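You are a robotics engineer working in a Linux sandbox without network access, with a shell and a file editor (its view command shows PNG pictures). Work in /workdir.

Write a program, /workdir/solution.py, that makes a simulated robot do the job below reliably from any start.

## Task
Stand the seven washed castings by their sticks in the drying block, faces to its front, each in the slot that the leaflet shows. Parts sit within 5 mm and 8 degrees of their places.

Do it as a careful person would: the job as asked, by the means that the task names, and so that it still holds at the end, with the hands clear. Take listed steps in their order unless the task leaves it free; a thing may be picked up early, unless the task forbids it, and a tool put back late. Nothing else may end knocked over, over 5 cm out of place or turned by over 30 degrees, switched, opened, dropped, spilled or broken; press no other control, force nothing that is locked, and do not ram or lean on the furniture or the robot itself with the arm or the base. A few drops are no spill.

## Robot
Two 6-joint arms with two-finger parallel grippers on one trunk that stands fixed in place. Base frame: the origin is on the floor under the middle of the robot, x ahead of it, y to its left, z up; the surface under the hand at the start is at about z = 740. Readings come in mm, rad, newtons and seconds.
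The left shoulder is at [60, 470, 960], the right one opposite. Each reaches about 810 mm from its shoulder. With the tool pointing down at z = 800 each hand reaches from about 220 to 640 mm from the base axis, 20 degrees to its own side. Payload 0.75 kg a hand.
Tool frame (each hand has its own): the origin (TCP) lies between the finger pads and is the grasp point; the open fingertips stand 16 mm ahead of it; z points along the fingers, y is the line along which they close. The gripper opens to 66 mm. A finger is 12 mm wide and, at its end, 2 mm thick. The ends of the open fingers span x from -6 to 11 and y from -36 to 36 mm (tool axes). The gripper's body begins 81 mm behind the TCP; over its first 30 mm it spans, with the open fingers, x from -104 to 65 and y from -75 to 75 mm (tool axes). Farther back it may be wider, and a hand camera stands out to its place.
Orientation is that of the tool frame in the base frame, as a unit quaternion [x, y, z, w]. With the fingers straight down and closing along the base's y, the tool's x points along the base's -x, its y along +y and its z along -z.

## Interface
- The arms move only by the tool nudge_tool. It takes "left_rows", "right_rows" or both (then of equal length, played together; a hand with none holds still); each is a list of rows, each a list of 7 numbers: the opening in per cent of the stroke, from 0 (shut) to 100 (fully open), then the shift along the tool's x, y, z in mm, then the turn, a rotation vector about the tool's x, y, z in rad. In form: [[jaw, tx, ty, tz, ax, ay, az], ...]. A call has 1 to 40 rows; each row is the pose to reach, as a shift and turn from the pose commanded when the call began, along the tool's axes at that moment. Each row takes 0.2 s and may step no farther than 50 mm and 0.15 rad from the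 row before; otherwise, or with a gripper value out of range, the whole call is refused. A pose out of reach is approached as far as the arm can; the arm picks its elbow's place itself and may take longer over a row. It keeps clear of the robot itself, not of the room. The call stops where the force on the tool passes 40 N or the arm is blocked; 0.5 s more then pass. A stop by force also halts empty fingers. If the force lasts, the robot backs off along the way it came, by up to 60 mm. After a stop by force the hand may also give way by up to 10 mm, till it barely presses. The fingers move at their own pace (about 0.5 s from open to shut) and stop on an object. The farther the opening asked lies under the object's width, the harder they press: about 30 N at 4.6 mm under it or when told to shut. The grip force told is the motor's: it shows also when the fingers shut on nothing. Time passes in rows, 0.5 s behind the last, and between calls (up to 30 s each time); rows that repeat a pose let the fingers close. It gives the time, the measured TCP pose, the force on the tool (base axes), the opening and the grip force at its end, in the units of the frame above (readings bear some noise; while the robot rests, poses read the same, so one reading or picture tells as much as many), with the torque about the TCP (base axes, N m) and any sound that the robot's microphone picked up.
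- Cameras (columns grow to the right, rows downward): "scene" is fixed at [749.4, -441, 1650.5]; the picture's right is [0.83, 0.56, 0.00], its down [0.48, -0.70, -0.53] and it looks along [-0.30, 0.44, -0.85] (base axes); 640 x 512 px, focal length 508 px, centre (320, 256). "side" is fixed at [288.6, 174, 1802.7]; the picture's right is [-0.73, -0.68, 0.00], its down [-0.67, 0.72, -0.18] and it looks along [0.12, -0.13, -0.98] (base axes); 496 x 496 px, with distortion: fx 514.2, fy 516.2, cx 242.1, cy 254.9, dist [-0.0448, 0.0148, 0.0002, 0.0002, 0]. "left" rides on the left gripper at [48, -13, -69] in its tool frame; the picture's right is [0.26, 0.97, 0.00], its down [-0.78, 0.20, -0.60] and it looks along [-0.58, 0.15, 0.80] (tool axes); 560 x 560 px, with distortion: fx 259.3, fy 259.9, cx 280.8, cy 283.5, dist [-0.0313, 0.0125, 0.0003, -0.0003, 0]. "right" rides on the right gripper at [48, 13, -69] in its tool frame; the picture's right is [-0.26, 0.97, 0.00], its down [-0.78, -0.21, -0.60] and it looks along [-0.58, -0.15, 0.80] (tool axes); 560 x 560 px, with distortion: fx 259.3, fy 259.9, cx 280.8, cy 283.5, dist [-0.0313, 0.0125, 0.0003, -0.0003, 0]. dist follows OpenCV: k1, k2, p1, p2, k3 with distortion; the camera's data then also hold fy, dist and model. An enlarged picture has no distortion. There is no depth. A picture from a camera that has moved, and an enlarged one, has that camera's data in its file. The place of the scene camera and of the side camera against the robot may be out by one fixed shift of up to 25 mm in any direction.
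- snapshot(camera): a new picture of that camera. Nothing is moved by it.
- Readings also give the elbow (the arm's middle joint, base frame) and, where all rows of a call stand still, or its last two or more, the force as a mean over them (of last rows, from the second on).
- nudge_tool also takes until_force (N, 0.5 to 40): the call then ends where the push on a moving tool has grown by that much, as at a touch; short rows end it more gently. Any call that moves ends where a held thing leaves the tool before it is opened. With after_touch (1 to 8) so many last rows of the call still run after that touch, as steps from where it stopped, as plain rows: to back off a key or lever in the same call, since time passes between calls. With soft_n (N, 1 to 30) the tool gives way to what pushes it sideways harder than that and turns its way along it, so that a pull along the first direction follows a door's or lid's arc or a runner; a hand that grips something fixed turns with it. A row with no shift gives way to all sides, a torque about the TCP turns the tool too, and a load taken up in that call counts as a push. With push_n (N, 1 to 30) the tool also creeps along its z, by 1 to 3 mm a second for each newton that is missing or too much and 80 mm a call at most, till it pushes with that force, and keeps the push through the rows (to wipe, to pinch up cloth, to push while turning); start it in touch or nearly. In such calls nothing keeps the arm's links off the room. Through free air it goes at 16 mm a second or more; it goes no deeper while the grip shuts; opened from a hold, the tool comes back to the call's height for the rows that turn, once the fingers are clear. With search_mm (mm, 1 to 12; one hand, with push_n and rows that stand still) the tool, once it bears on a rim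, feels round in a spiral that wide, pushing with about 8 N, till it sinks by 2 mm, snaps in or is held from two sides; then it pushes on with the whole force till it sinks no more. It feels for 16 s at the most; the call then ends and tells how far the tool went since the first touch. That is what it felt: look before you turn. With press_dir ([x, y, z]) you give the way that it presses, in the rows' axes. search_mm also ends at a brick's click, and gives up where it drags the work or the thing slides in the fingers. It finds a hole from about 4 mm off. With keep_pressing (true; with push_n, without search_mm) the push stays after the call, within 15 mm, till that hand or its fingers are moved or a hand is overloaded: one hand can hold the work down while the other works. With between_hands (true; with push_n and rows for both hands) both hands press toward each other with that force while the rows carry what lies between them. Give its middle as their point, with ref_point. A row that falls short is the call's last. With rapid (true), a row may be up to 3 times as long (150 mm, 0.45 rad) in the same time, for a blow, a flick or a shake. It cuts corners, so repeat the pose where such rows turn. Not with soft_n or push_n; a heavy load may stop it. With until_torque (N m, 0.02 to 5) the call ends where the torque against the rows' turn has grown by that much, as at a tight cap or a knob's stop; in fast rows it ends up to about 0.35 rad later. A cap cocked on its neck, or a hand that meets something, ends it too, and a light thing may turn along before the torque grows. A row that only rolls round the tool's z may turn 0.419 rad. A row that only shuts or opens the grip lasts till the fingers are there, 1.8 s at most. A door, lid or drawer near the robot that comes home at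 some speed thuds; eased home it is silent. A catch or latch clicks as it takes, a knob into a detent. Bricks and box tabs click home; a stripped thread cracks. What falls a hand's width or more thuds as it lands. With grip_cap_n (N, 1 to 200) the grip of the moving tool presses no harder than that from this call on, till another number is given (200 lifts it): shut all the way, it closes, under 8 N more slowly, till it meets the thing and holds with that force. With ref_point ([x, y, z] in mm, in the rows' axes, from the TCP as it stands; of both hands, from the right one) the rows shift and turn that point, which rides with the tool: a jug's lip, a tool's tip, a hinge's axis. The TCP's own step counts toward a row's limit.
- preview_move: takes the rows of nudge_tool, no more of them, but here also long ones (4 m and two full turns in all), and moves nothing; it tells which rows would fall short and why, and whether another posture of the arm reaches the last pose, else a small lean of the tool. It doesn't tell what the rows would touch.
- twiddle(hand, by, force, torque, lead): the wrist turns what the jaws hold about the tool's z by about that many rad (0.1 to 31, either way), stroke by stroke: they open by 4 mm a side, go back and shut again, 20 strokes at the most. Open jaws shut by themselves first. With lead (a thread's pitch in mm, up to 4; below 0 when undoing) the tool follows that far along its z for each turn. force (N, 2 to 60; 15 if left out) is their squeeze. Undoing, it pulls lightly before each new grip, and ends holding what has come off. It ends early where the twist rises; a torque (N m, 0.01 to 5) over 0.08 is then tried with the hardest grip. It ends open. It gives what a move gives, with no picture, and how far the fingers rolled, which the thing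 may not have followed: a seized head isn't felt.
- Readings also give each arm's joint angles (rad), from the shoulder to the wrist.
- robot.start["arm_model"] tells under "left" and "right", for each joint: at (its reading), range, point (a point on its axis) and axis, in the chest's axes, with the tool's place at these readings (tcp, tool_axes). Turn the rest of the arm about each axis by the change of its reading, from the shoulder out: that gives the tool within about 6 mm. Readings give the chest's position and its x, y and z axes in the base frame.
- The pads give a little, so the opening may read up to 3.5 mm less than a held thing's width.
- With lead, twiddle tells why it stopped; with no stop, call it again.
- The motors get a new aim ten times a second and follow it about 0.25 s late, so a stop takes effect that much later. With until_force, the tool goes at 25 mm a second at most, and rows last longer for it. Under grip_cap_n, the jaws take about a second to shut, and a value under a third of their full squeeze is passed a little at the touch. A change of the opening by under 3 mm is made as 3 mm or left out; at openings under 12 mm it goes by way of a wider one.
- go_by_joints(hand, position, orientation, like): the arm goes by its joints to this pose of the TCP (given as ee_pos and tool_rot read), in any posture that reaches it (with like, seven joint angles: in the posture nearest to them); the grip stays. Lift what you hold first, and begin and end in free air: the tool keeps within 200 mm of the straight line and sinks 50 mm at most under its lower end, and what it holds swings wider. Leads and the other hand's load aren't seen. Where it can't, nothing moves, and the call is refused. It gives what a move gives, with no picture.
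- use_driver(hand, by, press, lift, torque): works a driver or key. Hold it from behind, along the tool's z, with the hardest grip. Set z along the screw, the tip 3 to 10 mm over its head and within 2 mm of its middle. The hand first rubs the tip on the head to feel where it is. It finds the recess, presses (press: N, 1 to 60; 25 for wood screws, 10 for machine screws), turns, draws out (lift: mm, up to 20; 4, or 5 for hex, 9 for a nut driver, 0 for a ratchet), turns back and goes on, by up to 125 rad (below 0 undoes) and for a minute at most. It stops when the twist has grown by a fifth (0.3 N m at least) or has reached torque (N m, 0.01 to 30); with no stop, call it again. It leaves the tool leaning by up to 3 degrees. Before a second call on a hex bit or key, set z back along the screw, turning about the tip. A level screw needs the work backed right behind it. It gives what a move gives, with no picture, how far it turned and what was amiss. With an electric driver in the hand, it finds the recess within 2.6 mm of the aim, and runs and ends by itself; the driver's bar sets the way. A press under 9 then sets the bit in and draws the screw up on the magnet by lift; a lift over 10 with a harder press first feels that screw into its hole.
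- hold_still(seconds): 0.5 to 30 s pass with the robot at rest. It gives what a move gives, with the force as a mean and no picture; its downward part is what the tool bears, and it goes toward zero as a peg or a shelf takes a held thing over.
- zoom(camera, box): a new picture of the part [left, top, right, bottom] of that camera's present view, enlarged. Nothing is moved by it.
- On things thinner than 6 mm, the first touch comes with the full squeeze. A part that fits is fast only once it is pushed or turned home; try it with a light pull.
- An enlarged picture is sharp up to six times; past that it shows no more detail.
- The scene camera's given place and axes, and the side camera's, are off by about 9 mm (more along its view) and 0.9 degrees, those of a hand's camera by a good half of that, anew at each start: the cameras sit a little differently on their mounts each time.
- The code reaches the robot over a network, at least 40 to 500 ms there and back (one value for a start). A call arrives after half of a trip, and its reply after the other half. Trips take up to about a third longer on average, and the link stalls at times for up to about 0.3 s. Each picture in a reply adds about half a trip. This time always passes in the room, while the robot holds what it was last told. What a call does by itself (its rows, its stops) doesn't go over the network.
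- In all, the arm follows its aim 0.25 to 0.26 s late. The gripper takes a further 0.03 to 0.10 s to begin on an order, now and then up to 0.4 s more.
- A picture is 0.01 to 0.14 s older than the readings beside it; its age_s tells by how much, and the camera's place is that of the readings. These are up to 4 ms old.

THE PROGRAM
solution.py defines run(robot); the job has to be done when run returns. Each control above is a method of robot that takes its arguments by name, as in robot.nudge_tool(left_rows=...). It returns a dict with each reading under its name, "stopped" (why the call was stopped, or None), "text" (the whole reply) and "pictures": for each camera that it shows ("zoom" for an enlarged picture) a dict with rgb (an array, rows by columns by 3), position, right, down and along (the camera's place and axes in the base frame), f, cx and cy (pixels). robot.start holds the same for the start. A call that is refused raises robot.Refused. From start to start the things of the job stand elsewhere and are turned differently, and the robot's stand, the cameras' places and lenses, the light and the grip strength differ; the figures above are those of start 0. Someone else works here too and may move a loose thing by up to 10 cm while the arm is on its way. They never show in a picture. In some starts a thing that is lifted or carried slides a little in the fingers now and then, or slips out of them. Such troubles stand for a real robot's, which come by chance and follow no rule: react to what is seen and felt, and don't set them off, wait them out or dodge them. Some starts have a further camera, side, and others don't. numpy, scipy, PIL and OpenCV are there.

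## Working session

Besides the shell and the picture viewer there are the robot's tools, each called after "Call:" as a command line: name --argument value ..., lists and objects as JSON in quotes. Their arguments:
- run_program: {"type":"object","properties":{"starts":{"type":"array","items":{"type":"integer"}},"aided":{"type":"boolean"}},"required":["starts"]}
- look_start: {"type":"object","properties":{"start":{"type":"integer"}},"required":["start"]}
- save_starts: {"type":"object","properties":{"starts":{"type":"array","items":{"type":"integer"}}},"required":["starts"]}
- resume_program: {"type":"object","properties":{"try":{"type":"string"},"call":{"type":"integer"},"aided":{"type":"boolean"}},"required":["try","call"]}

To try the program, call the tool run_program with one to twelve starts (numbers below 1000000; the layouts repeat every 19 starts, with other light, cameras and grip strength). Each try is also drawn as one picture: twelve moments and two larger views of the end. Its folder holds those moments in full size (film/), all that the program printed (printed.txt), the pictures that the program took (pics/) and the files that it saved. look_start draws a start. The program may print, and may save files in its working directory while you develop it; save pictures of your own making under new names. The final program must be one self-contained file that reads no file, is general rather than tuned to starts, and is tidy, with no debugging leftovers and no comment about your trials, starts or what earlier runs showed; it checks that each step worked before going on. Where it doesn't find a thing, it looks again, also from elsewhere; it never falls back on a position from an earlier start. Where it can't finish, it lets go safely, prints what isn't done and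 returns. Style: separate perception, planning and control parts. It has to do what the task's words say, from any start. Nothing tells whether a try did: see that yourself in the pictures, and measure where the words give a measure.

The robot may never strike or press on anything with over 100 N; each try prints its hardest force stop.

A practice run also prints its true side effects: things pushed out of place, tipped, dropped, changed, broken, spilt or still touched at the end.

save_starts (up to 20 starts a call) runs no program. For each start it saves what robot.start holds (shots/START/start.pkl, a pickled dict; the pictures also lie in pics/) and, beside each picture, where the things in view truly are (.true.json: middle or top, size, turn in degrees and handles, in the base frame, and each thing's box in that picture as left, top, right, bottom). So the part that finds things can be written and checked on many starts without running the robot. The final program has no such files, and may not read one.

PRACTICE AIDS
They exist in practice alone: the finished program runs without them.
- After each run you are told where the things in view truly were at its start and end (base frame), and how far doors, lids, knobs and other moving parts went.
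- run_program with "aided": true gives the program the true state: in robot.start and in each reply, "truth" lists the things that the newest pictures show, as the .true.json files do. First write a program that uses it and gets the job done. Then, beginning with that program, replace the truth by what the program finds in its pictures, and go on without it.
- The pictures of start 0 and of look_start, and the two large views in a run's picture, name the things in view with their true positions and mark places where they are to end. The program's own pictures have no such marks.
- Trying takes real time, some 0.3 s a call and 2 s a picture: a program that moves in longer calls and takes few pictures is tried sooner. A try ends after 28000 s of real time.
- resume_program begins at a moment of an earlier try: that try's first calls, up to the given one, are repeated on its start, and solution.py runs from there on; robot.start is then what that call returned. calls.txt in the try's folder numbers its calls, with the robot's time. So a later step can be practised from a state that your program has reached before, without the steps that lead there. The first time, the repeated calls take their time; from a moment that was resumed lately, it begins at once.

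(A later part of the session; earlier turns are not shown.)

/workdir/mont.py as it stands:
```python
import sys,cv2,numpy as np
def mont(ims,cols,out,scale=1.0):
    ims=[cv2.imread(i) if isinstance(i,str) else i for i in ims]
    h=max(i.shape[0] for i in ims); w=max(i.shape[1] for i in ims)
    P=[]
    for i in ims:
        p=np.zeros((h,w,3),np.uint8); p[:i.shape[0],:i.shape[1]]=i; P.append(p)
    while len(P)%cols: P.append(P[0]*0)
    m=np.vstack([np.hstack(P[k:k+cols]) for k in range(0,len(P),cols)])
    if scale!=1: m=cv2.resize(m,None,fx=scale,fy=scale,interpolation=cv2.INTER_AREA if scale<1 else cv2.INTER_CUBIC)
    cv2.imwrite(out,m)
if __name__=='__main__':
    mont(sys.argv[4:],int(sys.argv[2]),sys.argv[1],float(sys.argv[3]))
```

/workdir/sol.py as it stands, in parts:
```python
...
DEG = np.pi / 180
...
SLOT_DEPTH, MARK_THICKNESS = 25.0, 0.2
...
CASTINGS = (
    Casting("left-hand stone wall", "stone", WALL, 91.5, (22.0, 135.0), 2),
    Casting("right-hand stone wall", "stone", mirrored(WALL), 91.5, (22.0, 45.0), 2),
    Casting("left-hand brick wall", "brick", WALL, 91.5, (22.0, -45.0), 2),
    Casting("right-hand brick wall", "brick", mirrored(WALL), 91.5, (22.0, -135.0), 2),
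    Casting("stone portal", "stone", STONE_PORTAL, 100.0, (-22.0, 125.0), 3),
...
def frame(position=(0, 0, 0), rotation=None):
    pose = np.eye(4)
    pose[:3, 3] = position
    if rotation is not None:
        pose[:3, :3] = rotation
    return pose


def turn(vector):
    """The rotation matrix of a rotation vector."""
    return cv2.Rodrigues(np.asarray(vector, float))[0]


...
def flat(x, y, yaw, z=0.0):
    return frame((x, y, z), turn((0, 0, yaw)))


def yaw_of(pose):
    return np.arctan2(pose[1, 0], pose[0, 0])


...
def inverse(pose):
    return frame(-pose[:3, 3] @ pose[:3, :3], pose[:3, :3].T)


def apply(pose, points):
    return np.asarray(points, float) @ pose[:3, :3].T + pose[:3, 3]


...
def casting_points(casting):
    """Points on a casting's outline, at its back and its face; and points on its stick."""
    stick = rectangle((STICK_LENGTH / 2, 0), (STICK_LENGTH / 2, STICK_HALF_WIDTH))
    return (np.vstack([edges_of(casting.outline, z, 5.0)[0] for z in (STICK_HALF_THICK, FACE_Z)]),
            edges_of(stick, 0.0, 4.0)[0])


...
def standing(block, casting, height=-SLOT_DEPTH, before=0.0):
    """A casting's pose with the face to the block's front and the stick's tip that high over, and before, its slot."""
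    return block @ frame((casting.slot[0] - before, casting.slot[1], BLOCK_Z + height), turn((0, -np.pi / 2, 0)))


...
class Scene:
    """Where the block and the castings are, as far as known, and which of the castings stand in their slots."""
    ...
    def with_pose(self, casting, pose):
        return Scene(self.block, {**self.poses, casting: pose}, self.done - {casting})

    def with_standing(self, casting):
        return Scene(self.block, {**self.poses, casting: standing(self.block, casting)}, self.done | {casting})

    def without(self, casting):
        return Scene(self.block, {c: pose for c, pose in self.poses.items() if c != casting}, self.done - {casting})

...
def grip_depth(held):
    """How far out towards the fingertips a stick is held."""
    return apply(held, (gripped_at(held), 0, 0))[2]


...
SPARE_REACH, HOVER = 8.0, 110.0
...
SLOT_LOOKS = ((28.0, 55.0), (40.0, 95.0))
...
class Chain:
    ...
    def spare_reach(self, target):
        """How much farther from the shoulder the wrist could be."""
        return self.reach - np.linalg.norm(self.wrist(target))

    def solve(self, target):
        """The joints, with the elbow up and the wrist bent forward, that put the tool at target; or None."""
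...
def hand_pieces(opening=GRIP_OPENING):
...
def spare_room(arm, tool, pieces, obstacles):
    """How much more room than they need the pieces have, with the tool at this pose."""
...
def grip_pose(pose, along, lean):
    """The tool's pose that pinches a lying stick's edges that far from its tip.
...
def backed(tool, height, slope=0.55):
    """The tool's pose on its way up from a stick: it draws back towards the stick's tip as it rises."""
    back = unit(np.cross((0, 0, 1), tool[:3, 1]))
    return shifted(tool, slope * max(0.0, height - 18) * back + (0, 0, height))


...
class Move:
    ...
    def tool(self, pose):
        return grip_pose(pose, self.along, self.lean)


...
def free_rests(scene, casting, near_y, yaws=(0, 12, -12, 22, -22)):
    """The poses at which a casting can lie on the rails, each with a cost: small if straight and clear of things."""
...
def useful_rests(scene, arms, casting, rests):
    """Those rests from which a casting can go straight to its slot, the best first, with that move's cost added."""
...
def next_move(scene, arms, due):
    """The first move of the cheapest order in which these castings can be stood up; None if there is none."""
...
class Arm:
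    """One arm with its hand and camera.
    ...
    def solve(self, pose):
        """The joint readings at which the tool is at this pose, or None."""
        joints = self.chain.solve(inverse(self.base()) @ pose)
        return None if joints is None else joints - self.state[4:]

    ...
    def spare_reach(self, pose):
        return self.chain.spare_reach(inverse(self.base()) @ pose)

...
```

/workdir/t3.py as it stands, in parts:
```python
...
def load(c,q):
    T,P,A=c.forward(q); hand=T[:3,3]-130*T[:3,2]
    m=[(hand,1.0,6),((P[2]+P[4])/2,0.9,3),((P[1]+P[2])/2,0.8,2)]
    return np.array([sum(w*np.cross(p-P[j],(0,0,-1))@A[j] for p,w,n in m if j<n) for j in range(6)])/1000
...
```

```bash
cd /workdir && cat src/38_held.py src/40_chain.py; cat rl.py
```

```text
# ---- the casting in the hand ----

# How far a stick's pose is in doubt as the pads close on it, and afterwards, when it can only swing about them.
CLOSING_DOUBT = spread_of((2.0, 1.0, 0.02), np.array([0.1, 0.02, 2.0]) * DEG)
SWING_DOUBT = spread_of((0.03, 0.3, 0.03), np.array([0.3, 3.0, 1.0]) * DEG)
SLIGHT_SWING = 2 * DEG
# At this lean (see lean_of) a held stick points at the camera, and hardly shows.
END_ON = -60 * DEG


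def fit_held(view, held, doubt):
    """Refine a hold from a view, in the tool frame, of the stick.  None if the stick isn't there.

    Light and blur make the stick look a little wider or narrower, so its width is left free.
    """
    along = gripped_at(held)
    points, ways = stick_silhouette(max(along - 4, 16), view.eye_in(held))
    outward, shafts = np.cross(ways, (0, 0, 1)), points[:, 0] > 2 * STICK_HALF_WIDTH

    def model(chosen):
        def edges(change):
            pose = moved_about(held, along, change[:6])
            return apply(pose, (points + change[6] * outward)[chosen]), ways[chosen] @ pose[:3, :3].T, view.pose
        return edges

    groups = [(view, view.rgb, 8, model(chosen)) for chosen in (shafts, ~shafts)]
    change, _, shares = fit_edges(groups, block_diag(doubt, 0.15 ** 2), (2.5, 1.2, 0.6, 0.3), noise=0.08)
    found = moved_about(held, along, change[:6])
    inside_tip = apply(found, (points - 3 * outward)[~shafts])
    wooden = np.median(view.values_at(tint(view, "held stick"), inside_tip)) > 0.5
    trace("held", (change * [1, 1, 1, 57.3, 57.3, 57.3, 1]).round(2), np.round(shares, 2), wooden)
    return found if wooden and shares[0] > 0.42 and shares[1] > 0.35 else None


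def unmoved(held, found):
    """Whether a stick that was found again lies as it was held, but for a slight swing."""
    return found is not None and abs(lean_of(found) - lean_of(held)) < SLIGHT_SWING


def hold_support(view, slopes, stick, casting, lean, roll, shifts):
    """How many pixels' worth of edges bear out the hold with this lean and roll, for each (along, 0, aside)."""
    pose, shifts = hold(lean, roll, 0, 0), shifts @ turn((roll, 0, 0))
    eye = view.eye_in(pose) + shifts.mean(axis=0)
    shaft = shaft_silhouette(stick_outline(casting.stick_top), 2.0, eye)
    points, ways = joined([shaft, casting_silhouette(casting, 4.0, 0.0, eye)])
    on_stick = np.arange(len(points)) < len(shaft[0])
    spacing = np.where(on_stick, np.where(np.abs(ways[:, 0]) < 0.999, 1.0, 2.0), 4.0)

    def pixels_of(points):
        return view.project(apply(pose, points - shifts[:, None]))

    pixels = pixels_of(points)
    steps = pixels_of(points + ways) - pixels
    across = view.sample(slopes[0], pixels) * steps[..., 1:] - view.sample(slopes[1], pixels) * steps[..., :1]
    lengths = np.linalg.norm(steps, axis=-1)
    inside = view.sample(stick, pixels_of((points + np.cross((0, 0, 2), ways)) * (1, 1, 0)))
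    weights = np.where(on_stick & (points[:, 0] < STICK_CLEAN), 0.3 + 0.7 * inside, 0.8)
    edges = np.minimum(np.linalg.norm(across, axis=-1), lengths) * weights
    return ((edges - 0.4 * lengths) * spacing * (view.sample(view.clear, pixels) > 0.99)).sum(axis=1)


def search_held(view, casting, before, flipped):
    """The rough hold of a casting that has slid, swung or rolled; flipped, the pads press its stick's faces."""
    stick = likeness(view, "held stick")

    def best(blur, leans, rolls, alongs, asides):
        slopes = [ndimage.gaussian_filter(view.tone * np.float32([0.4, 1, 1]), (blur, blur, 0), order=order)
                  * np.hypot(blur, 1.2) / 0.07 for order in ((0, 1, 0), (1, 0, 0))]
        turns = np.array(list(itertools.product(leans, rolls)))
        shifts = np.array([(along, 0, aside) for along in alongs for aside in asides])
        scores = np.array([hold_support(view, slopes, stick, casting, *angles, shifts) for angles in turns])
        unlikely = np.abs(turns - (lean_of(before), np.arcsin(-before[1, 2]))) @ (0.15, 0.6) / DEG
        angles, shift = np.unravel_index(np.argmax(scores - unlikely[:, None]), scores.shape)
        trace("search held", np.round(turns[angles] / DEG), shifts[shift, ::2], round(scores[angles, shift]))
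        return scores[angles, shift], (*turns[angles], *shifts[shift, ::2])

    rolls = np.array([-90, 90] if flipped else [-36, -24, -12, 0, 12, 24, 36]) * DEG
    score, rough = best(1.6, np.arange(-160, 60, 2.5) * DEG, rolls, np.arange(12, 76, 2.0), np.arange(-6, 9, 2.0))
    if score < (15 if flipped else 40):
        _, rough = best(1.6, END_ON + np.arange(-10, 11, 2.5) * DEG, rolls, [25.0], [0.0])
    reaches = (2.5 * DEG, 6 * DEG, 3.0, 1.5)
    return hold(*best(1.0, *(value + reach * np.linspace(-1, 1, 7) for value, reach in zip(rough, reaches)))[1])


# ---- the casting in its slot, and the whole scene ----

def goes_into_slot(view, block, casting, pose, high):
    """Whether a view shows a stick's sides at this pose, from the slot up to that far from its tip.

    If it looks down on the block, the slot's frame has to show whole before the stick.
    """
    points, ways = stick_silhouette(high, view.eye_in(pose))
    shown = points[:, 0] > SLOT_DEPTH + 2
    shaft = casting_model(view, pose, high, points[shown], ways[shown])
    doubt = spread_of((0.01, 1.0, 1.0), np.array([0.5, 2.5, 2.0]) * DEG)
    _, _, (share,) = fit_edges([(view, view.rgb, 8, shaft)], doubt, (2.0, 1.0, 0.5, 0.3), noise=0.06)
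    ends = np.add(casting.slot, [(-SLOT_FRAME_HALF[0], y) for y in (3, -3)])
    front, along = edges_of(ends, BLOCK_Z, 0.5, closed=False)
    front = apply(block, front)
    reach = 2.5 * view.focal[0] / np.linalg.norm(front[0] - view.pose[:3, 3])
    steps = edge_points(view, -np.log(view.rgb[..., 0] + 8), front, along @ block[:3, :3].T, reach, 1.5)[2]
    trace("shaft", np.round(share, 2), np.percentile(steps, 25).round(2))
    return share > 0.45 and (np.percentile(steps, 25) > 0.25 or view.pose[2, 3] < BLOCK_Z + 6)


def stands_in_slot(view, block, casting):
    """Whether a view shows the casting's outline where it belongs: upright, and down in its slot."""
    pose = standing(block, casting)
    outline = casting_model(view, pose, SLOT_DEPTH, *casting_silhouette(casting, 2.5, 0.8, view.eye_in(pose)))
    doubt = spread_of((4.0, 1.0, 1.0), np.array([2.0, 1.5, 2.0]) * DEG)
    change, _, (share,) = fit_edges([(view, view.rgb, 15, outline)], doubt, (6.0, 3.0, 1.5, 1.0), noise=0.4)
    trace("standing", (change * [1, 1, 1, 57.3, 57.3, 57.3]).round(2), np.round(share, 2))
    return share > 0.68 and abs(change[0]) < 5 and np.abs(change[3:]).max() < 8 * DEG


def find_standing(views, block):
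    """The castings that the views show standing in their slots."""
    def stands(casting):
        outline = apply(standing(block, casting), edges_of(casting.outline, FACE_Z, 5.0)[0])

        def drawback(view):
            return abs(view.pose[1, 3] - outline[:, 1].mean()) / 500 - view.sees(outline).mean()

        return any(stands_in_slot(view, block, casting) for view in sorted(views, key=drawback)[:2])

    return frozenset(filter(stands, CASTINGS))


def find_scene(views, before):
    """What the views show, or None without the block.  Castings that stood before still do, unless seen lying."""
    def past(block, castings):
        hulls = [apply(standing(block, casting), np.vstack(casting_points(casting))) for casting in castings]
        return [without_things(view, hulls) for view in views]

    block = None if before.block is None else fit_block(past(before.block, before.done), before.block)
    block = find_block(views) if block is None else block
    if block is None:
        return None
    seen = find_standing(views, block)
    lying = find_castings(past(block, seen | before.done), [casting for casting in CASTINGS if casting not in seen])
    return functools.reduce(Scene.with_standing, (seen | before.done) - set(lying), Scene(block, lying))


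# ======================================================================================================
# Planning
# ======================================================================================================

# The fingers' opening around a stick, and how far their tips stay off the board.
GRIP_OPENING, TIP_CLEARANCE = 24.0, 2.5
# The greatest grip_depth for standing a casting, and for moving it at all.
FIRM_GRIP, SHALLOWEST_GRIP = 13.5, 15.7
# The least and the greatest distance from the stick's tip at which a casting is held for standing it.
STANDING_GRIP = (41.0, 63.0)
# How much of the arm's reach is kept in hand, and how high over the board the hand travels.
SPARE_REACH, HOVER = 8.0, 110.0
# Where the stick's tip waits, over and before its slot, while the camera finds the block.
SLOT_LOOKS = ((28.0, 55.0), (40.0, 95.0))
# How far from its tip a stick crosses the far rail, and the cost of laying a casting down on the way.
REST_REACH, RELAY_COST = 104.0, 4.0


# ---- the arm's joints ----

class Chain:
    """An arm's six joints, in the robot's base frame.  With all of them at zero the arm points straight up."""
    USED = [0, 1, 3, 4, 5, 6]

    def __init__(self, model, chest):
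        self.limits = np.array(model["range"], float)[self.USED]
        self.points = np.array(model["point"], float)[self.USED] + chest
        self.axes = unit(np.array(model["axis"], float)[self.USED])
        u, _, vt = np.linalg.svd(np.transpose(model["tool_axes"]))
        self.tool = frame(np.add(model["tcp"], chest), u @ vt)
        self.tool, self.points, self.axes = self.forward(-np.array(model["at"])[self.USED])
        self.upper, self.fore = self.points[2] - self.points[1], self.points[4] - self.points[2]
        self.hand = np.linalg.norm(self.tool[:3, 3] - self.points[4])
        self.reach = np.linalg.norm(self.upper) + np.linalg.norm(self.fore)

    def forward(self, joints):
        """The tool's pose, and a point and the direction of each joint's axis."""
        pose, points, axes = np.eye(4), [], []
        for point, axis, angle in zip(self.points, self.axes, joints):
            points.append(apply(pose, point))
            axes.append(pose[:3, :3] @ axis)
            rotation = turn(axis * angle)
            pose = pose @ frame(point - rotation @ point, rotation)
        return pose @ self.tool, np.array(points), np.array(axes)

    def pose(self, joints):
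        return self.forward(joints)[0]

    def loads(self, joints):
        """The moment of the arm's own weight about each joint, in kg m."""
        pose, points, axes = self.forward(joints)
        middles = (points[1:3].mean(axis=0), points[2:5:2].mean(axis=0), apply(pose, (0, 0, -130)))
        moments = [mass * (np.cross(middle - points, (0, 0, -1)) * axes).sum(axis=1) * (np.arange(6) < carriers)
                   for middle, mass, carriers in zip(middles, (0.8, 0.9, 1.0), (2, 3, 6))]
        return sum(moments) / 1000

    def polish(self, target, joints):
        """The joints near these that put the tool at target."""
        for _ in range(8):
            pose, points, axes = self.forward(joints)
            jacobian = np.vstack([np.cross(axes, pose[:3, 3] - points).T, axes.T])
            step = np.linalg.lstsq(jacobian, difference(target, pose), rcond=1e-6)[0]
            joints = joints + step * min(1.0, 0.3 / max(np.abs(step).max(), 1e-9))
            if np.abs(step).max() < 1e-4:
                break
        return joints

    def wrist(self, target):
        """Where the wrist is, from the shoulder, with the tool at target."""
        return target[:3, 3] - self.hand * target[:3, 2] - self.points[1]

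    def spare_reach(self, target):
        """How much farther from the shoulder the wrist could be."""
        return self.reach - np.linalg.norm(self.wrist(target))

    def solve(self, target):
        """The joints, with the elbow up and the wrist bent forward, that put the tool at target; or None."""
        wrist = self.wrist(target)
        upper, fore, span = (np.linalg.norm(v) for v in (self.upper, self.fore, wrist))
        if not 200 < span < upper + fore - 2:
            return None
        heading, pitch = np.arctan2(wrist[1], wrist[0]), np.arctan2(np.hypot(*wrist[:2]), wrist[2])
        upper_arm = pitch - np.arccos((upper ** 2 + span ** 2 - fore ** 2) / (2 * upper * span))
        forearm = pitch + np.arccos((fore ** 2 + span ** 2 - upper ** 2) / (2 * fore * span))
        shoulder = upper_arm - np.arctan2(*self.upper[::2])
        rest = (turn((0, 0, heading)) @ turn((0, forearm, 0))).T @ target[:3, :3]
        joints = np.array([heading, shoulder, forearm - shoulder, np.arctan2(rest[1, 2], rest[0, 2]),
                           np.arccos(np.clip(rest[2, 2], -1, 1)), np.arctan2(rest[2, 1], -rest[2, 0])])
        joints = self.polish(target, joints * self.axes[:, 1:].sum(axis=1).round())
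        within = (joints > self.limits[:, 0] + 0.03) & (joints < self.limits[:, 1] - 0.03)
        return joints if within.all() and joints[4] > 0.15 else None

    def paced(self, path, pace):
        """A path of joints cut into rows of at most pace mm and a matching turn, with a soft start and end."""
        path = np.array(path)
        poses = [self.pose(joints) for joints in path]
        changes = np.array([difference(after, before) for before, after in zip(poses, poses[1:])])
        turns = np.maximum(np.linalg.norm(changes[:, 3:], axis=1), np.abs(np.diff(path, axis=0)).max(axis=1))
        lengths = np.maximum(np.linalg.norm(changes[:, :3], axis=1), np.maximum(330 * turns, 1e-6))
        marks = np.r_[0, np.cumsum(lengths)]
        count = int(np.ceil(marks[-1] / pace)) + (2 if marks[-1] > pace else 0)
        speeds = np.minimum(np.minimum(np.arange(count), np.arange(count)[::-1]) + 1, 3)
        stops = marks[-1] * np.cumsum(speeds) / speeds.sum()
        return list(np.column_stack([np.interp(stops, marks, column) for column in path.T]))


import pickle,cv2,numpy as np, sol
from sol import *
from mont import mont
np.set_printoptions(suppress=True,linewidth=200,precision=2)
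class Run:
    def __init__(s,name):
        s.dir='/workdir/runs/'+name; s.log=pickle.load(open(s.dir+'/log.pkl','rb')); s.pics={}
        for k,e in enumerate(s.log):
            if e[0]=='picture':
                nxt=s.log[k+1] if k+1<len(s.log) else ('',)
                s.pics[e[1]]=dict(side=e[2],meta=e[3],tool=e[4],mount=e[5],opening=e[6],cast=e[7],joints=e[8],doubt=e[9],seen=nxt[3] if nxt[0]=='fix' else None)
    def view(s,n):
        p=s.pics[n]; pic=dict(p['meta'],rgb=cv2.imread(f'{s.dir}/p{n:03d}.png')[...,::-1])
        v=View(pic,p['tool']@p['mount'] if p['seen'] is None else p['seen']); hide_fingers(v,p['mount'],p['opening']); set_tones(v,mat_colour(v) if p['cast'] is None else p['cast']); return v
def bgr(v): return np.ascontiguousarray(v.rgb[...,::-1]).astype(np.uint8)
def grey(a): return np.repeat((np.clip(a,0,1)*255).astype(np.uint8)[...,None],3,2)
def dots(im,uv,col=(0,255,0),r=1.2):
    for u in np.reshape(uv,(-1,2)): cv2.circle(im,tuple(int(x) for x in u*16),int(r*16),col,-1,cv2.LINE_AA,4)
    return im
```

```bash
cd /workdir && grep -ln "next_move\|can_stand" *.py | grep -v "^sol\|^final\|^solution" ; ls -t t*.py | head -20 | tr '\n' ' '; sed -n '/class Scene/,/^def /p' src/20_geometry.py | head -60
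```

```text
t17.py
t_plan.py
t27.py t26.py t25.py t24.py t23.py t22.py t21.py t20.py t19.py t17.py t11.py t18.py t16.py t15.py t14.py t13.py t12.py t10.py t9.py t1.py class Scene:
    """Where the block and the castings are, as far as known, and which of the castings stand in their slots."""
    block: np.ndarray
    poses: dict
    done: frozenset = frozenset()

    def with_pose(self, casting, pose):
        return Scene(self.block, {**self.poses, casting: pose}, self.done - {casting})

    def with_standing(self, casting):
        return Scene(self.block, {**self.poses, casting: standing(self.block, casting)}, self.done | {casting})

    def without(self, casting):
        return Scene(self.block, {c: pose for c, pose in self.poses.items() if c != casting}, self.done - {casting})

    def lying(self):
        return [(casting, pose) for casting, pose in self.poses.items() if casting not in self.done]

    def obstacles(self):
        board, block = fixed_points()
        return np.vstack([board, apply(self.block, block),
                          *(apply(pose, np.vstack(casting_points(casting))) for casting, pose in self.poses.items())])


# ---- a casting in the fingers; "held" is its pose in the tool frame ----

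def hold(lean, roll, along, aside):
```

```bash
cd /workdir && cat src/20_geometry.py | sed -n 105,249p
```

```text
def rail_outlines():
    return [rectangle((x, (y0 + y1) / 2), np.array([RAIL_WIDTH, y1 - y0]) / 2)
            for near, far, y0, y1 in RAILS for x in (near, far)]


def stick_outline(length):
    """The stick from its round tip up to this length."""
    tip = circle((STICK_HALF_WIDTH, 0), STICK_HALF_WIDTH, np.pi / 2, 3 * np.pi / 2, 17)
    return np.vstack([(length, STICK_HALF_WIDTH), tip, (length, -STICK_HALF_WIDTH)])


def dot_of(casting):
    return np.add(casting.slot, (0, DOT_OFFSET))


def on_finger(points, opening, side):
    return (points + (0, opening / 2, 0)) * (1, side, 1)


@functools.lru_cache(None)
def casting_points(casting):
    """Points on a casting's outline, at its back and its face; and points on its stick."""
    stick = rectangle((STICK_LENGTH / 2, 0), (STICK_LENGTH / 2, STICK_HALF_WIDTH))
    return (np.vstack([edges_of(casting.outline, z, 5.0)[0] for z in (STICK_HALF_THICK, FACE_Z)]),
            edges_of(stick, 0.0, 4.0)[0])


@functools.lru_cache(None)
def fixed_points():
    """Points on the rails and the board's rim; and points on the block, in its own frame."""
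    board = [edges_of(rectangle((0, 0), BOARD_HALF), BOARD_Z - 1, 8.0)[0]]
    board += [edges_of(outline, RAIL_Z, 4.0)[0] for outline in rail_outlines()]
    block = [edges_of(rectangle((0, 0), BLOCK_HALF - inset), BLOCK_Z - depth, 7.0)[0]
             for inset, depth in ((0, 0), (0, 13), (0, 26), (13, 0), (26, 0), (39, 0))]
    return np.vstack(board), np.vstack(block)


# ---- a casting that lies or stands ----

def moved_about(pose, along, change):
    """A casting's pose after a change, in its own axes, about a point that far along its stick."""
    return pose @ frame((along, 0, 0)) @ nudged(np.eye(4), change) @ frame((-along, 0, 0))


def floor_height(points):
    """The height of the table or the board under these points."""
    return np.where((np.abs(points[:, :2]) < BOARD_HALF).all(axis=1), BOARD_Z, TABLE_Z)


def ground_height(points, lying):
    """The height of the table, the board, a rail or one of the lying castings under these points."""
    heights = floor_height(points)
    for outline in rail_outlines():
        heights[((points[:, :2] > outline[0]) & (points[:, :2] < outline[2])).all(axis=1)] = RAIL_Z
    for casting, pose in lying:
        face = apply(pose, at_height(casting.outline, FACE_Z))
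        over = [cv2.pointPolygonTest(np.float32(face[:, :2]), point[:2].tolist(), False) > 0 for point in points]
        heights[over] = face[:, 2].mean()
    return heights


def resting(casting, pose, shift=0.0, lying=()):
    """The pose of a casting that lies face up here, tilted as it would rest that much farther along its stick."""
    level = flat(*pose[:2, 3], yaw_of(pose))
    under = np.vstack([edges_of(casting.outline, STICK_HALF_THICK, 3.0)[0],
                       edges_of(stick_outline(STICK_LENGTH), -STICK_HALF_THICK, 3.0)[0]])
    moments = cv2.moments(np.float32(casting.outline))
    balance = 0.88 * moments["m10"] / moments["m00"] + 0.12 * STICK_LENGTH / 2
    ground = ground_height(apply(level, under + (shift, 0, 0)), lying)
    height, pitch, roll = linprog([1, balance, 0], -np.c_[np.ones(len(under)), under[:, :2]], under[:, 2] - ground,
                                  bounds=(None, None)).x
    return level @ frame((0, 0, height), turn((np.arctan(roll), -np.arctan(pitch), 0)))


def standing(block, casting, height=-SLOT_DEPTH, before=0.0):
    """A casting's pose with the face to the block's front and the stick's tip that high over, and before, its slot."""
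    return block @ frame((casting.slot[0] - before, casting.slot[1], BLOCK_Z + height), turn((0, -np.pi / 2, 0)))


@dataclass
class Scene:
    """Where the block and the castings are, as far as known, and which of the castings stand in their slots."""
    block: np.ndarray
    poses: dict
    done: frozenset = frozenset()

    def with_pose(self, casting, pose):
        return Scene(self.block, {**self.poses, casting: pose}, self.done - {casting})

    def with_standing(self, casting):
        return Scene(self.block, {**self.poses, casting: standing(self.block, casting)}, self.done | {casting})

    def without(self, casting):
        return Scene(self.block, {c: pose for c, pose in self.poses.items() if c != casting}, self.done - {casting})

    def lying(self):
        return [(casting, pose) for casting, pose in self.poses.items() if casting not in self.done]

    def obstacles(self):
        board, block = fixed_points()
        return np.vstack([board, apply(self.block, block),
                          *(apply(pose, np.vstack(casting_points(casting))) for casting, pose in self.poses.items())])


# ---- a casting in the fingers; "held" is its pose in the tool frame ----

def hold(lean, roll, along, aside):
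    """The hold that is swung and rolled so, with the pads that far along and beside the stick."""
    return frame(PAD) @ inverse(pointing((along, 0, aside), lean)) @ frame(rotation=turn((roll, 0, 0)))


def lean_of(held):
    """The tool's lean at which a casting that is held like this lies level."""
    return np.arctan2(-held[2, 0], -held[0, 0])


def gripped_at(held):
    """How far from its tip the pads hold a stick."""
    return apply(inverse(held), PAD)[0]


def grip_depth(held):
    """How far out towards the fingertips a stick is held."""
    return apply(held, (gripped_at(held), 0, 0))[2]


def between_pads(held):
    """A hold once the closing pads have centred the stick and turned it square."""
    along = gripped_at(held)
    point = apply(held, (along, 0, 0)) * (1, 0, 1)
    return frame(point, pointing((0, 0, 0), lean_of(held))[:3, :3].T) @ frame((-along, 0, 0))


def swung(held, angle):
    """A hold after a swing about the line between the pads."""
    return frame(PAD, turn((0, angle, 0))) @ frame(-PAD) @ held


def held_alike(held, other):
    """Whether two holds are so alike that a casting is laid down the same way from both."""
    return np.linalg.norm(difference(held, other)[3:]) < 15 * DEG and abs(gripped_at(held) - gripped_at(other)) < 8
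```

```bash
cd /workdir && cat t_plan.py; cat t17.py | head -40; grep -n "MOVE" runs/027_start13[12]/log.txt | cut -d: -f3 | tr '\n' ';'
```

```text
from rl import *
import time,sys,json
st=pickle.load(open('shots/0/start.pkl','rb'))
class Rb: start=st
TIPS=[(-113,-85),(-57,-405),(-113,125),(-113,20),(-57,395),(-57,265),(-57,-277)]
def setup(bx,by,yaw=0):
    arms=[Arm(Rb,s) for s in ('left','right')]
    B=inverse(flat(bx,by,yaw))
    for a in arms: a.state[:4]=[*B[:3,3],yaw_of(B)]
    return arms,Scene(flat(68,0,0),{c:flat(*t,0,761) for c,t in zip(CASTINGS,TIPS)})
def sim(bx,by,yaw=0):
    arms,sc=setup(bx,by,yaw)
    out=[];t=time.time()
    while sc.due() and len(out)<14:
        g=next_move(sc,arms)
        if g is None: out.append('STUCK'); break
        k=CASTINGS.index(g.casting); o=f'{k}{g.arm.side[0]}{g.lean/DEG:.0f}/{g.along}'
        if g.rest is not None:
            r=g.rest; sc=sc.with_pose(g.casting,r); o+=f'>{r[1,3]:.0f}@{yaw_of(r)/DEG:.0f}'
        else: sc=sc.with_standing(g.casting)
        out.append(o)
    print(bx,by,f'{time.time()-t:.1f}s',' '.join(out),flush=True)
if __name__=='__main__':
  for b in ((425,-5),(425,-55),(375,-55),(375,-5),(425,45),(375,45),(475,-4),(376,-106),(425,-105),(475,45),(475,-55)): sim(*b)
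from t_plan import *
import os,sys
from multiprocessing import Pool
import collections,random
def cases(b):
    arms,sc=setup(*b); out=[]
    while len(sc.done)<7:
        left=[c for c in CASTINGS if c not in sc.done]; g=next_move(sc,arms,[c for c in left if c.step==left[0].step])
        if g is None: break
        out.append((b,sc,CASTINGS.index(g.casting),g.arm.side,backed(g.tool(sc.poses[g.casting]),HOVER,0.15)))
        sc=sc.with_pose(g.casting,g.rest) if g.rest is not None else sc.with_standing(g.casting)
    return out
H=[(25,0,50),(35,0,58),(-10,0,30),(-45,24,34),(-65,0,20),(-65,-30,28),(-105,0,14),(-150,0,40),(25,90,50),(25,-90,50),(-60,90,25),(-60,-90,25)]
def test(case):
    b,sc,k,side,tool=case; arms,_=setup(*b); arm=arms[side=='right']; j=arm.solve(tool)
    if j is None: return []
    arm.joints=j; c=CASTINGS[k]; sc=sc.without(c); res=[]
    for h in H:
        held=hold(h[0]*DEG,h[1]*DEG,h[2],0); t=time.time(); f=way_down(sc,arms,arm,c,held); dt=time.time()-t
        ok=f and route(arm,backed(f[1],HOVER,0.3),hand_pieces(GRIP_OPENING)+[load_piece(c,held)],sc.obstacles) is not None
        res.append((b,k,side,h,f and int(round(tilt_of(f[1]@held)/DEG,-1)),ok,dt))
    return res
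if __name__=='__main__':
    if not os.path.exists('v/cs.pkl'):
        with Pool() as p: pickle.dump(sum(p.map(cases,[(425,-5),(375,-55),(425,45),(475,-4),(376,-106),(475,-55)]),[]),open('v/cs.pkl','wb'))
    cs=pickle.load(open('v/cs.pkl','rb'))[::int(sys.argv[1])]
    with Pool() as p: R=sum(p.map(test,cs),[])
    pickle.dump(R,open('v/R.pkl','wb'))
    for h in H: print(h,dict(collections.Counter(r[4] for r in R if r[3]==h)),'noroute',sum(r[5] is False for r in R if r[3]==h),'time',round(max(r[6] for r in R if r[3]==h),1))
MOVE 2 left 50 25 None;MOVE 2 left 50 25 None;MOVE 3 right 50 21 None;MOVE 2 left 55 21 None;MOVE 2 left 50 25 None;MOVE 0 right 50 10 [-117.   20.];MOVE 0 left 50 25 None;MOVE 0 left 50 25 None;MOVE 1 right 50 25 None;MOVE 1 right 50 25 None;MOVE 1 right 50 29 None;MOVE 1 right 55 25 None;MOVE 1 right 50 25 None;MOVE 5 left 50 25 None;MOVE 6 right 50 25 None;MOVE 4 left 50 25 None;MOVE 3 right 50 25 None;MOVE 1 right 50 25 None;MOVE 2 right 50 21 None;MOVE 0 right 50 10 [ -52. -400.];MOVE 0 right 50 25 None;MOVE 4 left 50 25 None;MOVE 5 left 50 0 [-114.73   61.62];MOVE 6 right 50 25 None;MOVE 5 right 45 17 None;
```

```bash
cd /workdir && cat > t_plan.py <<'E'
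from rl import *
import time,sys,json
st=pickle.load(open('shots/0/start.pkl','rb'))
class Rb: start=st
TIPS=[(-113,-85),(-57,-405),(-113,125),(-113,20),(-57,395),(-57,265),(-57,-277)]
def setup(bx,by,yaw=0):
    arms=[Arm(Rb,s) for s in ('left','right')]
    B=inverse(flat(bx,by,yaw))
    for a in arms: a.state=np.r_[B[:3,3],yaw_of(B),np.zeros(6)]
    return arms,Scene(flat(68,0,0),{c:flat(*t,0,761) for c,t in zip(CASTINGS,TIPS)})
def due(sc):
    left=[c for c in CASTINGS if c not in sc.done]; return [c for c in left if c.step==left[0].step]
def margins(sc,arm,c,held):
    tools=[standing(sc.block,c,*s)@inverse(held) for s in ((-SLOT_DEPTH,0),(10,0),SLOT_LOOKS[0])]
    return min(arm.spare_reach(t) for t in tools),min(spare_room(arm,t,hand_pieces(),sc.obstacles) for t in tools)
def sim(b):
    arms,sc=setup(*b)
    out=[];t=time.time()
    while len(sc.done)<7 and len(out)<14:
        g=next_move(sc,arms,due(sc))
        if g is None: out.append('STUCK'); break
        k=CASTINGS.index(g.casting); o=f'{k}{g.arm.side[0]}{g.lean/DEG:.0f}/{g.along}'
        if g.rest is not None:
            r=g.rest; sc=sc.with_pose(g.casting,r); o+=f'>{r[1,3]:.0f}@{yaw_of(r)/DEG:.0f}'
        else:
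            p=sc.poses[g.casting]; m=margins(sc.without(g.casting),g.arm,g.casting,inverse(g.tool(p))@p); o+=f'({m[0]:.0f},{m[1]:.1f})'
            sc=sc.with_standing(g.casting)
        out.append(o)
    return f'{b[0]} {b[1]} {time.time()-t:.1f}s '+' '.join(out)
BOARDS=((425,-5),(425,-55),(375,-55),(375,-5),(425,45),(375,45),(475,-4),(376,-106),(425,-105),(475,45),(475,-55))
if __name__=='__main__':
    from multiprocessing import Pool
    with Pool() as p: print('\n'.join(p.map(sim,BOARDS)))
E
python t_plan.py; nproc; python - <<'E'
import json,glob
S=set()
for i in range(19):
    for f in glob.glob(f'/workdir/shots/{i}/**/*.true.json',recursive=True):
        d=json.load(open(f))
        for t in (d if isinstance(d,list) else d.get('things',[])):
            if 'drying block' in str(t.get('name')): S.add((i,tuple(round(x) for x in (t.get('middle') or t.get('top'))[:2]),round(t.get('turn',t.get('turned',0)) or 0)))
print(sorted(S))
E
```

```text
425 -5 5.9s 1r25/50(28,8.2) 3r0/50>-390@0 3r25/50(179,8.2) 2l29/60(18,20.3) 0l-30/42>120@0 0l25/50(171,15.5) 4l25/50(188,15.6) 5l25/50(90,15.6) 6r25/50(191,15.6)
425 -55 3.9s 3r25/50(216,8.2) 1r25/50(72,15.5) 2r-10/34>-400@0 2r25/50(147,9.2) 0r-10/50>120@0 0l25/50(131,15.5) 4l25/50(145,15.6) 5l25/50(44,15.6) 6r25/50(232,15.6)
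375 -55 3.8s 3r25/50(249,8.2) 1r25/50(95,15.5) 2r-10/50>-400@0 2r25/50(174,9.2) 0r0/50>120@0 0l25/50(157,15.5) 4l25/50(167,15.6) 5l25/50(62,15.6) 6r25/50(259,15.6)
375 -5 3.2s 2l25/50(40,9.2) 3r21/50(209,4.2) 0r10/50>20@0 0l25/50(200,15.5) 1r25/50(50,15.5) 4l25/50(212,15.6) 5l25/50(109,15.6) 6r25/50(215,15.6)
425 45 5.1s 2l25/50(63,9.2) 0l0/42>120@0 0l25/50(209,15.5) 3l-10/50>-110@0 3r25/50(139,15.5) 1r-10/50>20@0 1l25/50(139,15.5) 4l25/50(229,15.6) 5l25/50(134,15.6) 6r25/50(148,15.6)
375 45 6.2s 2l25/50(86,9.2) 0l0/50>120@0 0l25/50(240,15.5) 3l0/50>-110@0 3r25/50(166,15.5) 1r0/50>20@0 1l25/50(166,15.5) 4l25/50(256,15.6) 5l25/50(155,15.6) 6r25/50(170,15.6)
475 -4 12.7s 2l10/50>140@0 0r-10/34>41@22 0l25/50(140,8.6) 3r-10/50>-90@0 3r25/50(145,15.5) 1r-10/50>21@22 1l25/50(70,15.5) 2l-30/34>-70@0 2r21/50(79,12.0) 4l25/50(160,15.6) 5l25/50(67,15.6) 6r25/50(161,15.6)
376 -106 8.0s 0r25/50(59,8.2) 3r25/50(286,15.5) 1r25/50(140,15.5) 2r10/50>-400@0 2r25/50(217,15.5) 4l25/50(120,15.6) 5l0/50>62@-12 6r25/50(301,15.6) 5r17/45(188,5.1)
425 -105 6.7s 0r25/50(37,8.2) 3r25/50(251,15.5) 1r25/50(115,15.5) 2r0/50>-400@0 2r25/50(187,15.5) 4l25/50(101,15.6) 5l-10/50>62@-12 6r25/50(270,15.6) 5r17/45(165,11.4)
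475 45 5.9s 2l25/50(37,9.2) 0l-10/42>120@0 0l25/50(174,15.5) 3l-30/50>-110@0 3r21/50(111,12.0) 1r-30/50>28@12 1l25/50(109,15.5) 4l25/50(198,15.6) 5l25/50(109,15.6) 6r25/50(122,15.6)
475 -55 6.6s 1r25/50(46,8.2) 3r0/50>-390@0 3r25/50(181,8.2) 2r-30/42>-378@-12 2r25/50(117,9.2) 0r-30/34>130@0 0l21/50(103,12.0) 4l25/50(119,15.6) 6r25/50(200,15.6) 5l29/50(21,14.6)
2Traceback (most recent call last):
  File "<stdin>", line 7, in <module>
TypeError: 'NoneType' object is not subscriptable
```

```bash
cd /workdir && sed -n '812,890p' runs/027_start133/log.txt | grep "\[p\|EVENT\|fit casting\|^scene" | cut -c1-170; sed -n '1144,1320p' runs/027_start133/log.txt | grep "\[p\|EVENT\|fit casting\|^scene\|held\|pick" | cut -c1-170 | tail -52
```

```text
  [p112 left f=626 tcp [-56.1 120.5 769.3]]
EVENT the left arm was stopped: stopped in row 8 (left hand): the held thing left the tool; the commanded pose is now the measured one
  [p113 left f=475 tcp [-49.8 381.2 939.2]]
  [p114 left f=259 tcp [-49.6 381.4 938.5]]
  [p115 left f=475 tcp [-50.9 231.3 941.3]]
  [p116 left f=259 tcp [-50.6 231.2 941.7]]
  [p117 left f=475 tcp [-48.   80.6 938.6]]
  [p118 left f=259 tcp [-47.9  80.5 939. ]]
  [p119 right f=475 tcp [ -50.5 -378.7  939.6]]
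  [p120 right f=259 tcp [ -49.4 -378.5  939.8]]
  [p121 right f=475 tcp [ -48.6 -230.   940.1]]
  [p122 right f=259 tcp [ -48.7 -229.9  940.1]]
  [p123 right f=475 tcp [-48.4 -80.  940.6]]
  [p124 right f=259 tcp [-48.9 -79.9 941.6]]
scene [68.11 -0.04] [1] {3: array([-112.,   19.,  761.]), 6: array([ -56., -277.,  761.]), 0: array([-112.,  -85.,  761.]), 5: array([-57., 264., 761.]), 4: array([-56., 
EVENT no move
  [p155 left f=475 tcp [-90.2 380.7 949.3]]
  [p156 left f=259 tcp [-92.4 381.1 948.4]]
  [p157 left f=475 tcp [-89.4 230.  950.5]]
  [p158 left f=259 tcp [-90.  229.6 951.2]]
  [p159 left f=475 tcp [-90.   79.  948.8]]
  [p160 left f=259 tcp [-90.7  78.6 948.4]]
  [p161 right f=475 tcp [ -90.5 -379.8  951.2]]
  [p162 right f=259 tcp [ -93.1 -378.9  950.3]]
  [p163 right f=475 tcp [ -89.9 -227.6  949.7]]
  [p164 right f=259 tcp [ -90.4 -227.4  950.2]]
  [p165 right f=475 tcp [-88.  -80.5 949.9]]
  [p166 right f=259 tcp [-88.7 -80.  949.9]]
scene [67.9   0.09] [0, 1, 3] {6: array([ -56., -277.,  761.]), 5: array([-57., 264., 761.]), 4: array([-56., 395., 761.]), 2: array([-128.,   33.,  767.])}
EVENT no move
  [p167 left f=475 tcp [-10.9 380.1 970.5]]
  [p168 left f=259 tcp [-10.  380.5 970.6]]
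  [p169 left f=475 tcp [-10.1 229.7 969.9]]
  [p170 left f=259 tcp [-10.2 229.5 970.2]]
  [p171 left f=475 tcp [ -9.1  80.7 968.6]]
  [p172 left f=259 tcp [ -9.2  80.9 968.8]]
  [p173 right f=475 tcp [ -11.3 -380.   971. ]]
  [p174 right f=259 tcp [ -10.2 -380.7  971.2]]
  [p175 right f=475 tcp [  -9.6 -230.   970.2]]
  [p176 right f=259 tcp [  -9.6 -229.7  970.3]]
  [p177 right f=475 tcp [ -9.8 -78.8 970.1]]
  [p178 right f=259 tcp [-10.3 -78.8 970.5]]
scene [67.88  0.05] [0, 1, 3] {6: array([ -56., -277.,  761.]), 5: array([-57., 264., 761.]), 4: array([-56., 395., 761.]), 2: array([-126.,   33.,  766.])}
  [p179 left f=259 tcp [-85.8  69.  814.8]]
fit casting [-126.3   33.8  768.4] [-15.    1.8  39.9] [array([0.9 , 0.61])]
  [p180 left f=259 tcp [-74.9  77.3 787. ]]
fit casting [-126.5   33.5  767.1] [-15.6   0.4  39.9] [array([0.9 , 0.93])]
pick miss [0.4  1.16 1.06]
  [p181 left f=567 tcp [-75.7  78.2 772.1]]
held [-1.08 -0.13 -0.   -0.01 -0.    0.02 -0.27] [1.   0.98] True
  [p182 left f=558 tcp [-75.7  77.8 882.1]]
held [ 0.   -0.01 -0.    0.04 -0.34 -0.04  0.08] [0.98 0.93] True
  [p183 left f=558 tcp [-82.1 -45.1 892. ]]
held [ 0.   -0.03 -0.    0.03 -0.18 -0.07  0.08] [1.   0.98] True
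  [p184 left f=475 tcp [-82.  -45.2 892. ]]
```

```bash
cd /workdir && python mont.py v/a.png 3 0.8 runs/027_start133/p118.png runs/027_start133/p160.png runs/027_start133/p179.png
```

```text
(no output)
```

View /workdir/v/a.png

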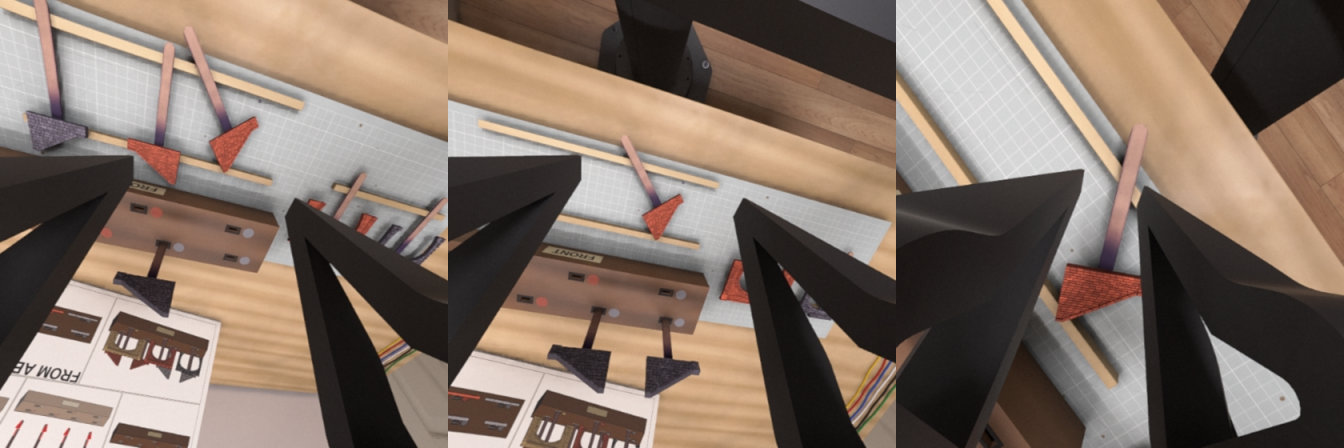

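```bash
cd /workdir && cat > t28.py <<'E'
from t_plan import *
arms,sc=setup(425,-5)
for k in (0,1,3): sc=sc.with_standing(CASTINGS[k])
c=CASTINGS[2]
for x,z in ((-128,767),(-126,766)):
    pose=flat(x,33,39.9*DEG,z)@frame(rotation=turn((0,0.4*DEG,0))@turn((-15.6*DEG,0,0)))
    s=sc.with_pose(c,pose); o=s.without(c)
    m=next_move(s,arms,[c]); print(x,z,m and (m.arm.side,m.along,m.lean/DEG,m.rest))
    obs=np.vstack([o.obstacles,apply(pose,casting_points(c)[0])])
    for along in (26,34,42,50,58):
        row=[]
        for lean in (25,10,0,-10,-20,-30):
            tool=grip_pose(pose,along,lean*DEG); tools=[backed(tool,h) for h in (0,18,45,75,HOVER)]
            row.append(f"{lean}: d{grip_depth(inverse(tool)@pose):.0f} r{min(arms[0].spare_reach(t) for t in tools):.0f}/{min(arms[1].spare_reach(t) for t in tools):.0f} m{min(spare_room(arms[0],t,hand_pieces(),obs) for t in tools):.0f} {all(arms[0].solve(t) is not None for t in tools):d}")
        print(along,' | '.join(row))
    print([(round(cst,1),p[:2,3].round().tolist(),round(yaw_of(p)/DEG)) for cst,p in itertools.islice(useful_rests(o,arms,c,free_rests(o,c,33)),40)])
E
python t28.py
```

```text
-128 767 ('right', 34, -10.0, array([[   1.,    0.,    0.,  -52.],
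       [   0.,    1.,    0., -400.],
       [   0.,    0.,    1.,  761.],
       [   0.,    0.,    0.,    1.]]))
26 25: d9 r153/-73 m2 1 | 10: d9 r147/-29 m2 1 | 0: d9 r138/3 m2 1 | -10: d9 r128/35 m2 1 | -20: d9 r114/67 m2 1 | -30: d9 r100/97 m-10 1
34 25: d9 r154/-81 m0 1 | 10: d9 r148/-36 m0 1 | 0: d9 r141/-5 m0 1 | -10: d9 r130/28 m0 1 | -20: d9 r118/60 m0 1 | -30: d9 r103/90 m-4 1
42 25: d9 r154/-88 m-3 1 | 10: d9 r150/-43 m-3 1 | 0: d9 r142/-12 m-3 1 | -10: d9 r133/21 m-3 1 | -20: d9 r121/53 m-3 1 | -30: d9 r107/83 m-3 1
50 25: d9 r154/-95 m-2 1 | 10: d9 r151/-50 m-2 1 | 0: d9 r144/-19 m-2 1 | -10: d9 r135/14 m-2 1 | -20: d9 r123/46 m-1 1 | -30: d9 r110/76 m-1 1
58 25: d9 r155/-103 m-1 1 | 10: d9 r152/-58 m-2 1 | 0: d9 r146/-26 m-2 1 | -10: d9 r137/7 m-2 1 | -20: d9 r126/39 m-2 1 | -30: d9 r113/70 m-2 1
[(np.float64(0.5), [-52.0, -400.0], 0), (np.float64(0.8), [-52.0, -410.0], 0), (np.float64(1.0), [-52.0, -400.0], 0), (np.float64(1.1), [-117.0, -50.0], 0), (np.float64(1.1), [-117.0, -70.0], 0), (np.float64(1.1), [-117.0, -40.0], 0), (np.float64(1.2), [-117.0, -60.0], 0), (np.float64(1.2), [-52.0, -390.0], 0), (np.float64(1.3), [-52.0, -410.0], 0), (np.float64(1.3), [-52.0, -420.0], 0), (np.float64(1.3), [-115.0, -18.0], -12), (np.float64(1.3), [-50.0, -378.0], -12), (np.float64(1.4), [-115.0, -28.0], -12), (np.float64(1.4), [-115.0, -8.0], -12), (np.float64(1.5), [-109.0, 9.0], -22), (np.float64(1.6), [-117.0, -50.0], 0), (np.float64(1.6), [-109.0, -1.0], -22), (np.float64(1.6), [-109.0, -11.0], -22), (np.float64(1.6), [-109.0, -21.0], -22), (np.float64(1.6), [-117.0, -70.0], 0), (np.float64(1.6), [-117.0, -30.0], 0), (np.float64(1.6), [-117.0, -40.0], 0), (np.float64(1.6), [-50.0, -388.0], -12), (np.float64(1.6), [-117.0, -30.0], 0), (np.float64(1.7), [-117.0, -60.0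], 0), (np.float64(1.7), [-52.0, -390.0], 0), (np.float64(1.7), [-109.0, 19.0], -22), (np.float64(1.8), [-52.0, -420.0], 0), (np.float64(1.8), [-115.0, -18.0], -12), (np.float64(1.8), [-115.0, -8.0], -12), (np.float64(1.8), [-50.0, -378.0], -12), (np.float64(1.9), [-115.0, -28.0], -12), (np.float64(1.9), [-115.0, 2.0], -12), (np.float64(1.9), [-117.0, -20.0], 0), (np.float64(2.0), [-115.0, 2.0], -12), (np.float64(2.0), [-117.0, -20.0], 0), (np.float64(2.0), [-109.0, 19.0], -22), (np.float64(2.0), [-109.0, 9.0], -22), (np.float64(2.1), [-109.0, -1.0], -22), (np.float64(2.1), [-109.0, -11.0], -22)]
-126 766 None
26 25: d9 r152/-74 m1 1 | 10: d9 r146/-30 m1 1 | 0: d9 r138/2 m1 1 | -10: d9 r127/34 m2 1 | -20: d9 r114/66 m1 1 | -30: d9 r99/96 m-8 1
34 25: d9 r153/-82 m-2 1 | 10: d9 r147/-37 m-1 1 | 0: d9 r140/-5 m-1 1 | -10: d9 r130/27 m-1 1 | -20: d9 r117/59 m-1 1 | -30: d9 r103/89 m-2 1
42 25: d9 r153/-89 m-2 1 | 10: d9 r149/-44 m-2 1 | 0: d9 r142/-12 m-2 1 | -10: d9 r132/20 m-2 1 | -20: d9 r120/52 m-2 1 | -30: d9 r106/83 m-2 1
50 25: d9 r153/-96 m-2 1 | 10: d9 r150/-51 m-2 1 | 0: d9 r144/-19 m-2 1 | -10: d9 r135/13 m-2 1 | -20: d9 r123/45 m-2 1 | -30: d9 r110/76 m-2 1
58 25: d9 r154/-104 m-0 1 | 10: d9 r151/-58 m-1 1 | 0: d9 r145/-27 m-1 1 | -10: d9 r137/6 m-1 1 | -20: d9 r126/38 m-2 1 | -30: d9 r113/69 m-2 1
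[(np.float64(0.5), [-52.0, -400.0], 0), (np.float64(0.8), [-52.0, -410.0], 0), (np.float64(1.0), [-52.0, -400.0], 0), (np.float64(1.1), [-117.0, -50.0], 0), (np.float64(1.1), [-117.0, -70.0], 0), (np.float64(1.1), [-117.0, -40.0], 0), (np.float64(1.2), [-117.0, -60.0], 0), (np.float64(1.2), [-52.0, -390.0], 0), (np.float64(1.3), [-52.0, -410.0], 0), (np.float64(1.3), [-52.0, -420.0], 0), (np.float64(1.3), [-115.0, -18.0], -12), (np.float64(1.3), [-50.0, -378.0], -12), (np.float64(1.4), [-115.0, -28.0], -12), (np.float64(1.4), [-115.0, -8.0], -12), (np.float64(1.5), [-109.0, 9.0], -22), (np.float64(1.6), [-117.0, -50.0], 0), (np.float64(1.6), [-109.0, -1.0], -22), (np.float64(1.6), [-109.0, -11.0], -22), (np.float64(1.6), [-109.0, -21.0], -22), (np.float64(1.6), [-117.0, -70.0], 0), (np.float64(1.6), [-117.0, -30.0], 0), (np.float64(1.6), [-117.0, -40.0], 0), (np.float64(1.6), [-50.0, -388.0], -12), (np.float64(1.6), [-117.0, -30.0], 0), (np.float64(1.7), [-117.0, -60.0], 0), (np.float64(1.7), [-52.0, -390.0], 0), (np.float64(1.7), [-109.0, 19.0], -22), (np.float64(1.8), [-52.0, -420.0], 0), (np.float64(1.8), [-115.0, -18.0], -12), (np.float64(1.8), [-115.0, -8.0], -12), (np.float64(1.8), [-50.0, -378.0], -12), (np.float64(1.9), [-115.0, -28.0], -12), (np.float64(1.9), [-115.0, 2.0], -12), (np.float64(1.9), [-117.0, -20.0], 0), (np.float64(2.0), [-115.0, 2.0], -12), (np.float64(2.0), [-117.0, -20.0], 0), (np.float64(2.0), [-109.0, 19.0], -22), (np.float64(2.0), [-109.0, 9.0], -22), (np.float64(2.1), [-109.0, -1.0], -22), (np.float64(2.1), [-109.0, -11.0], -22)]
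```

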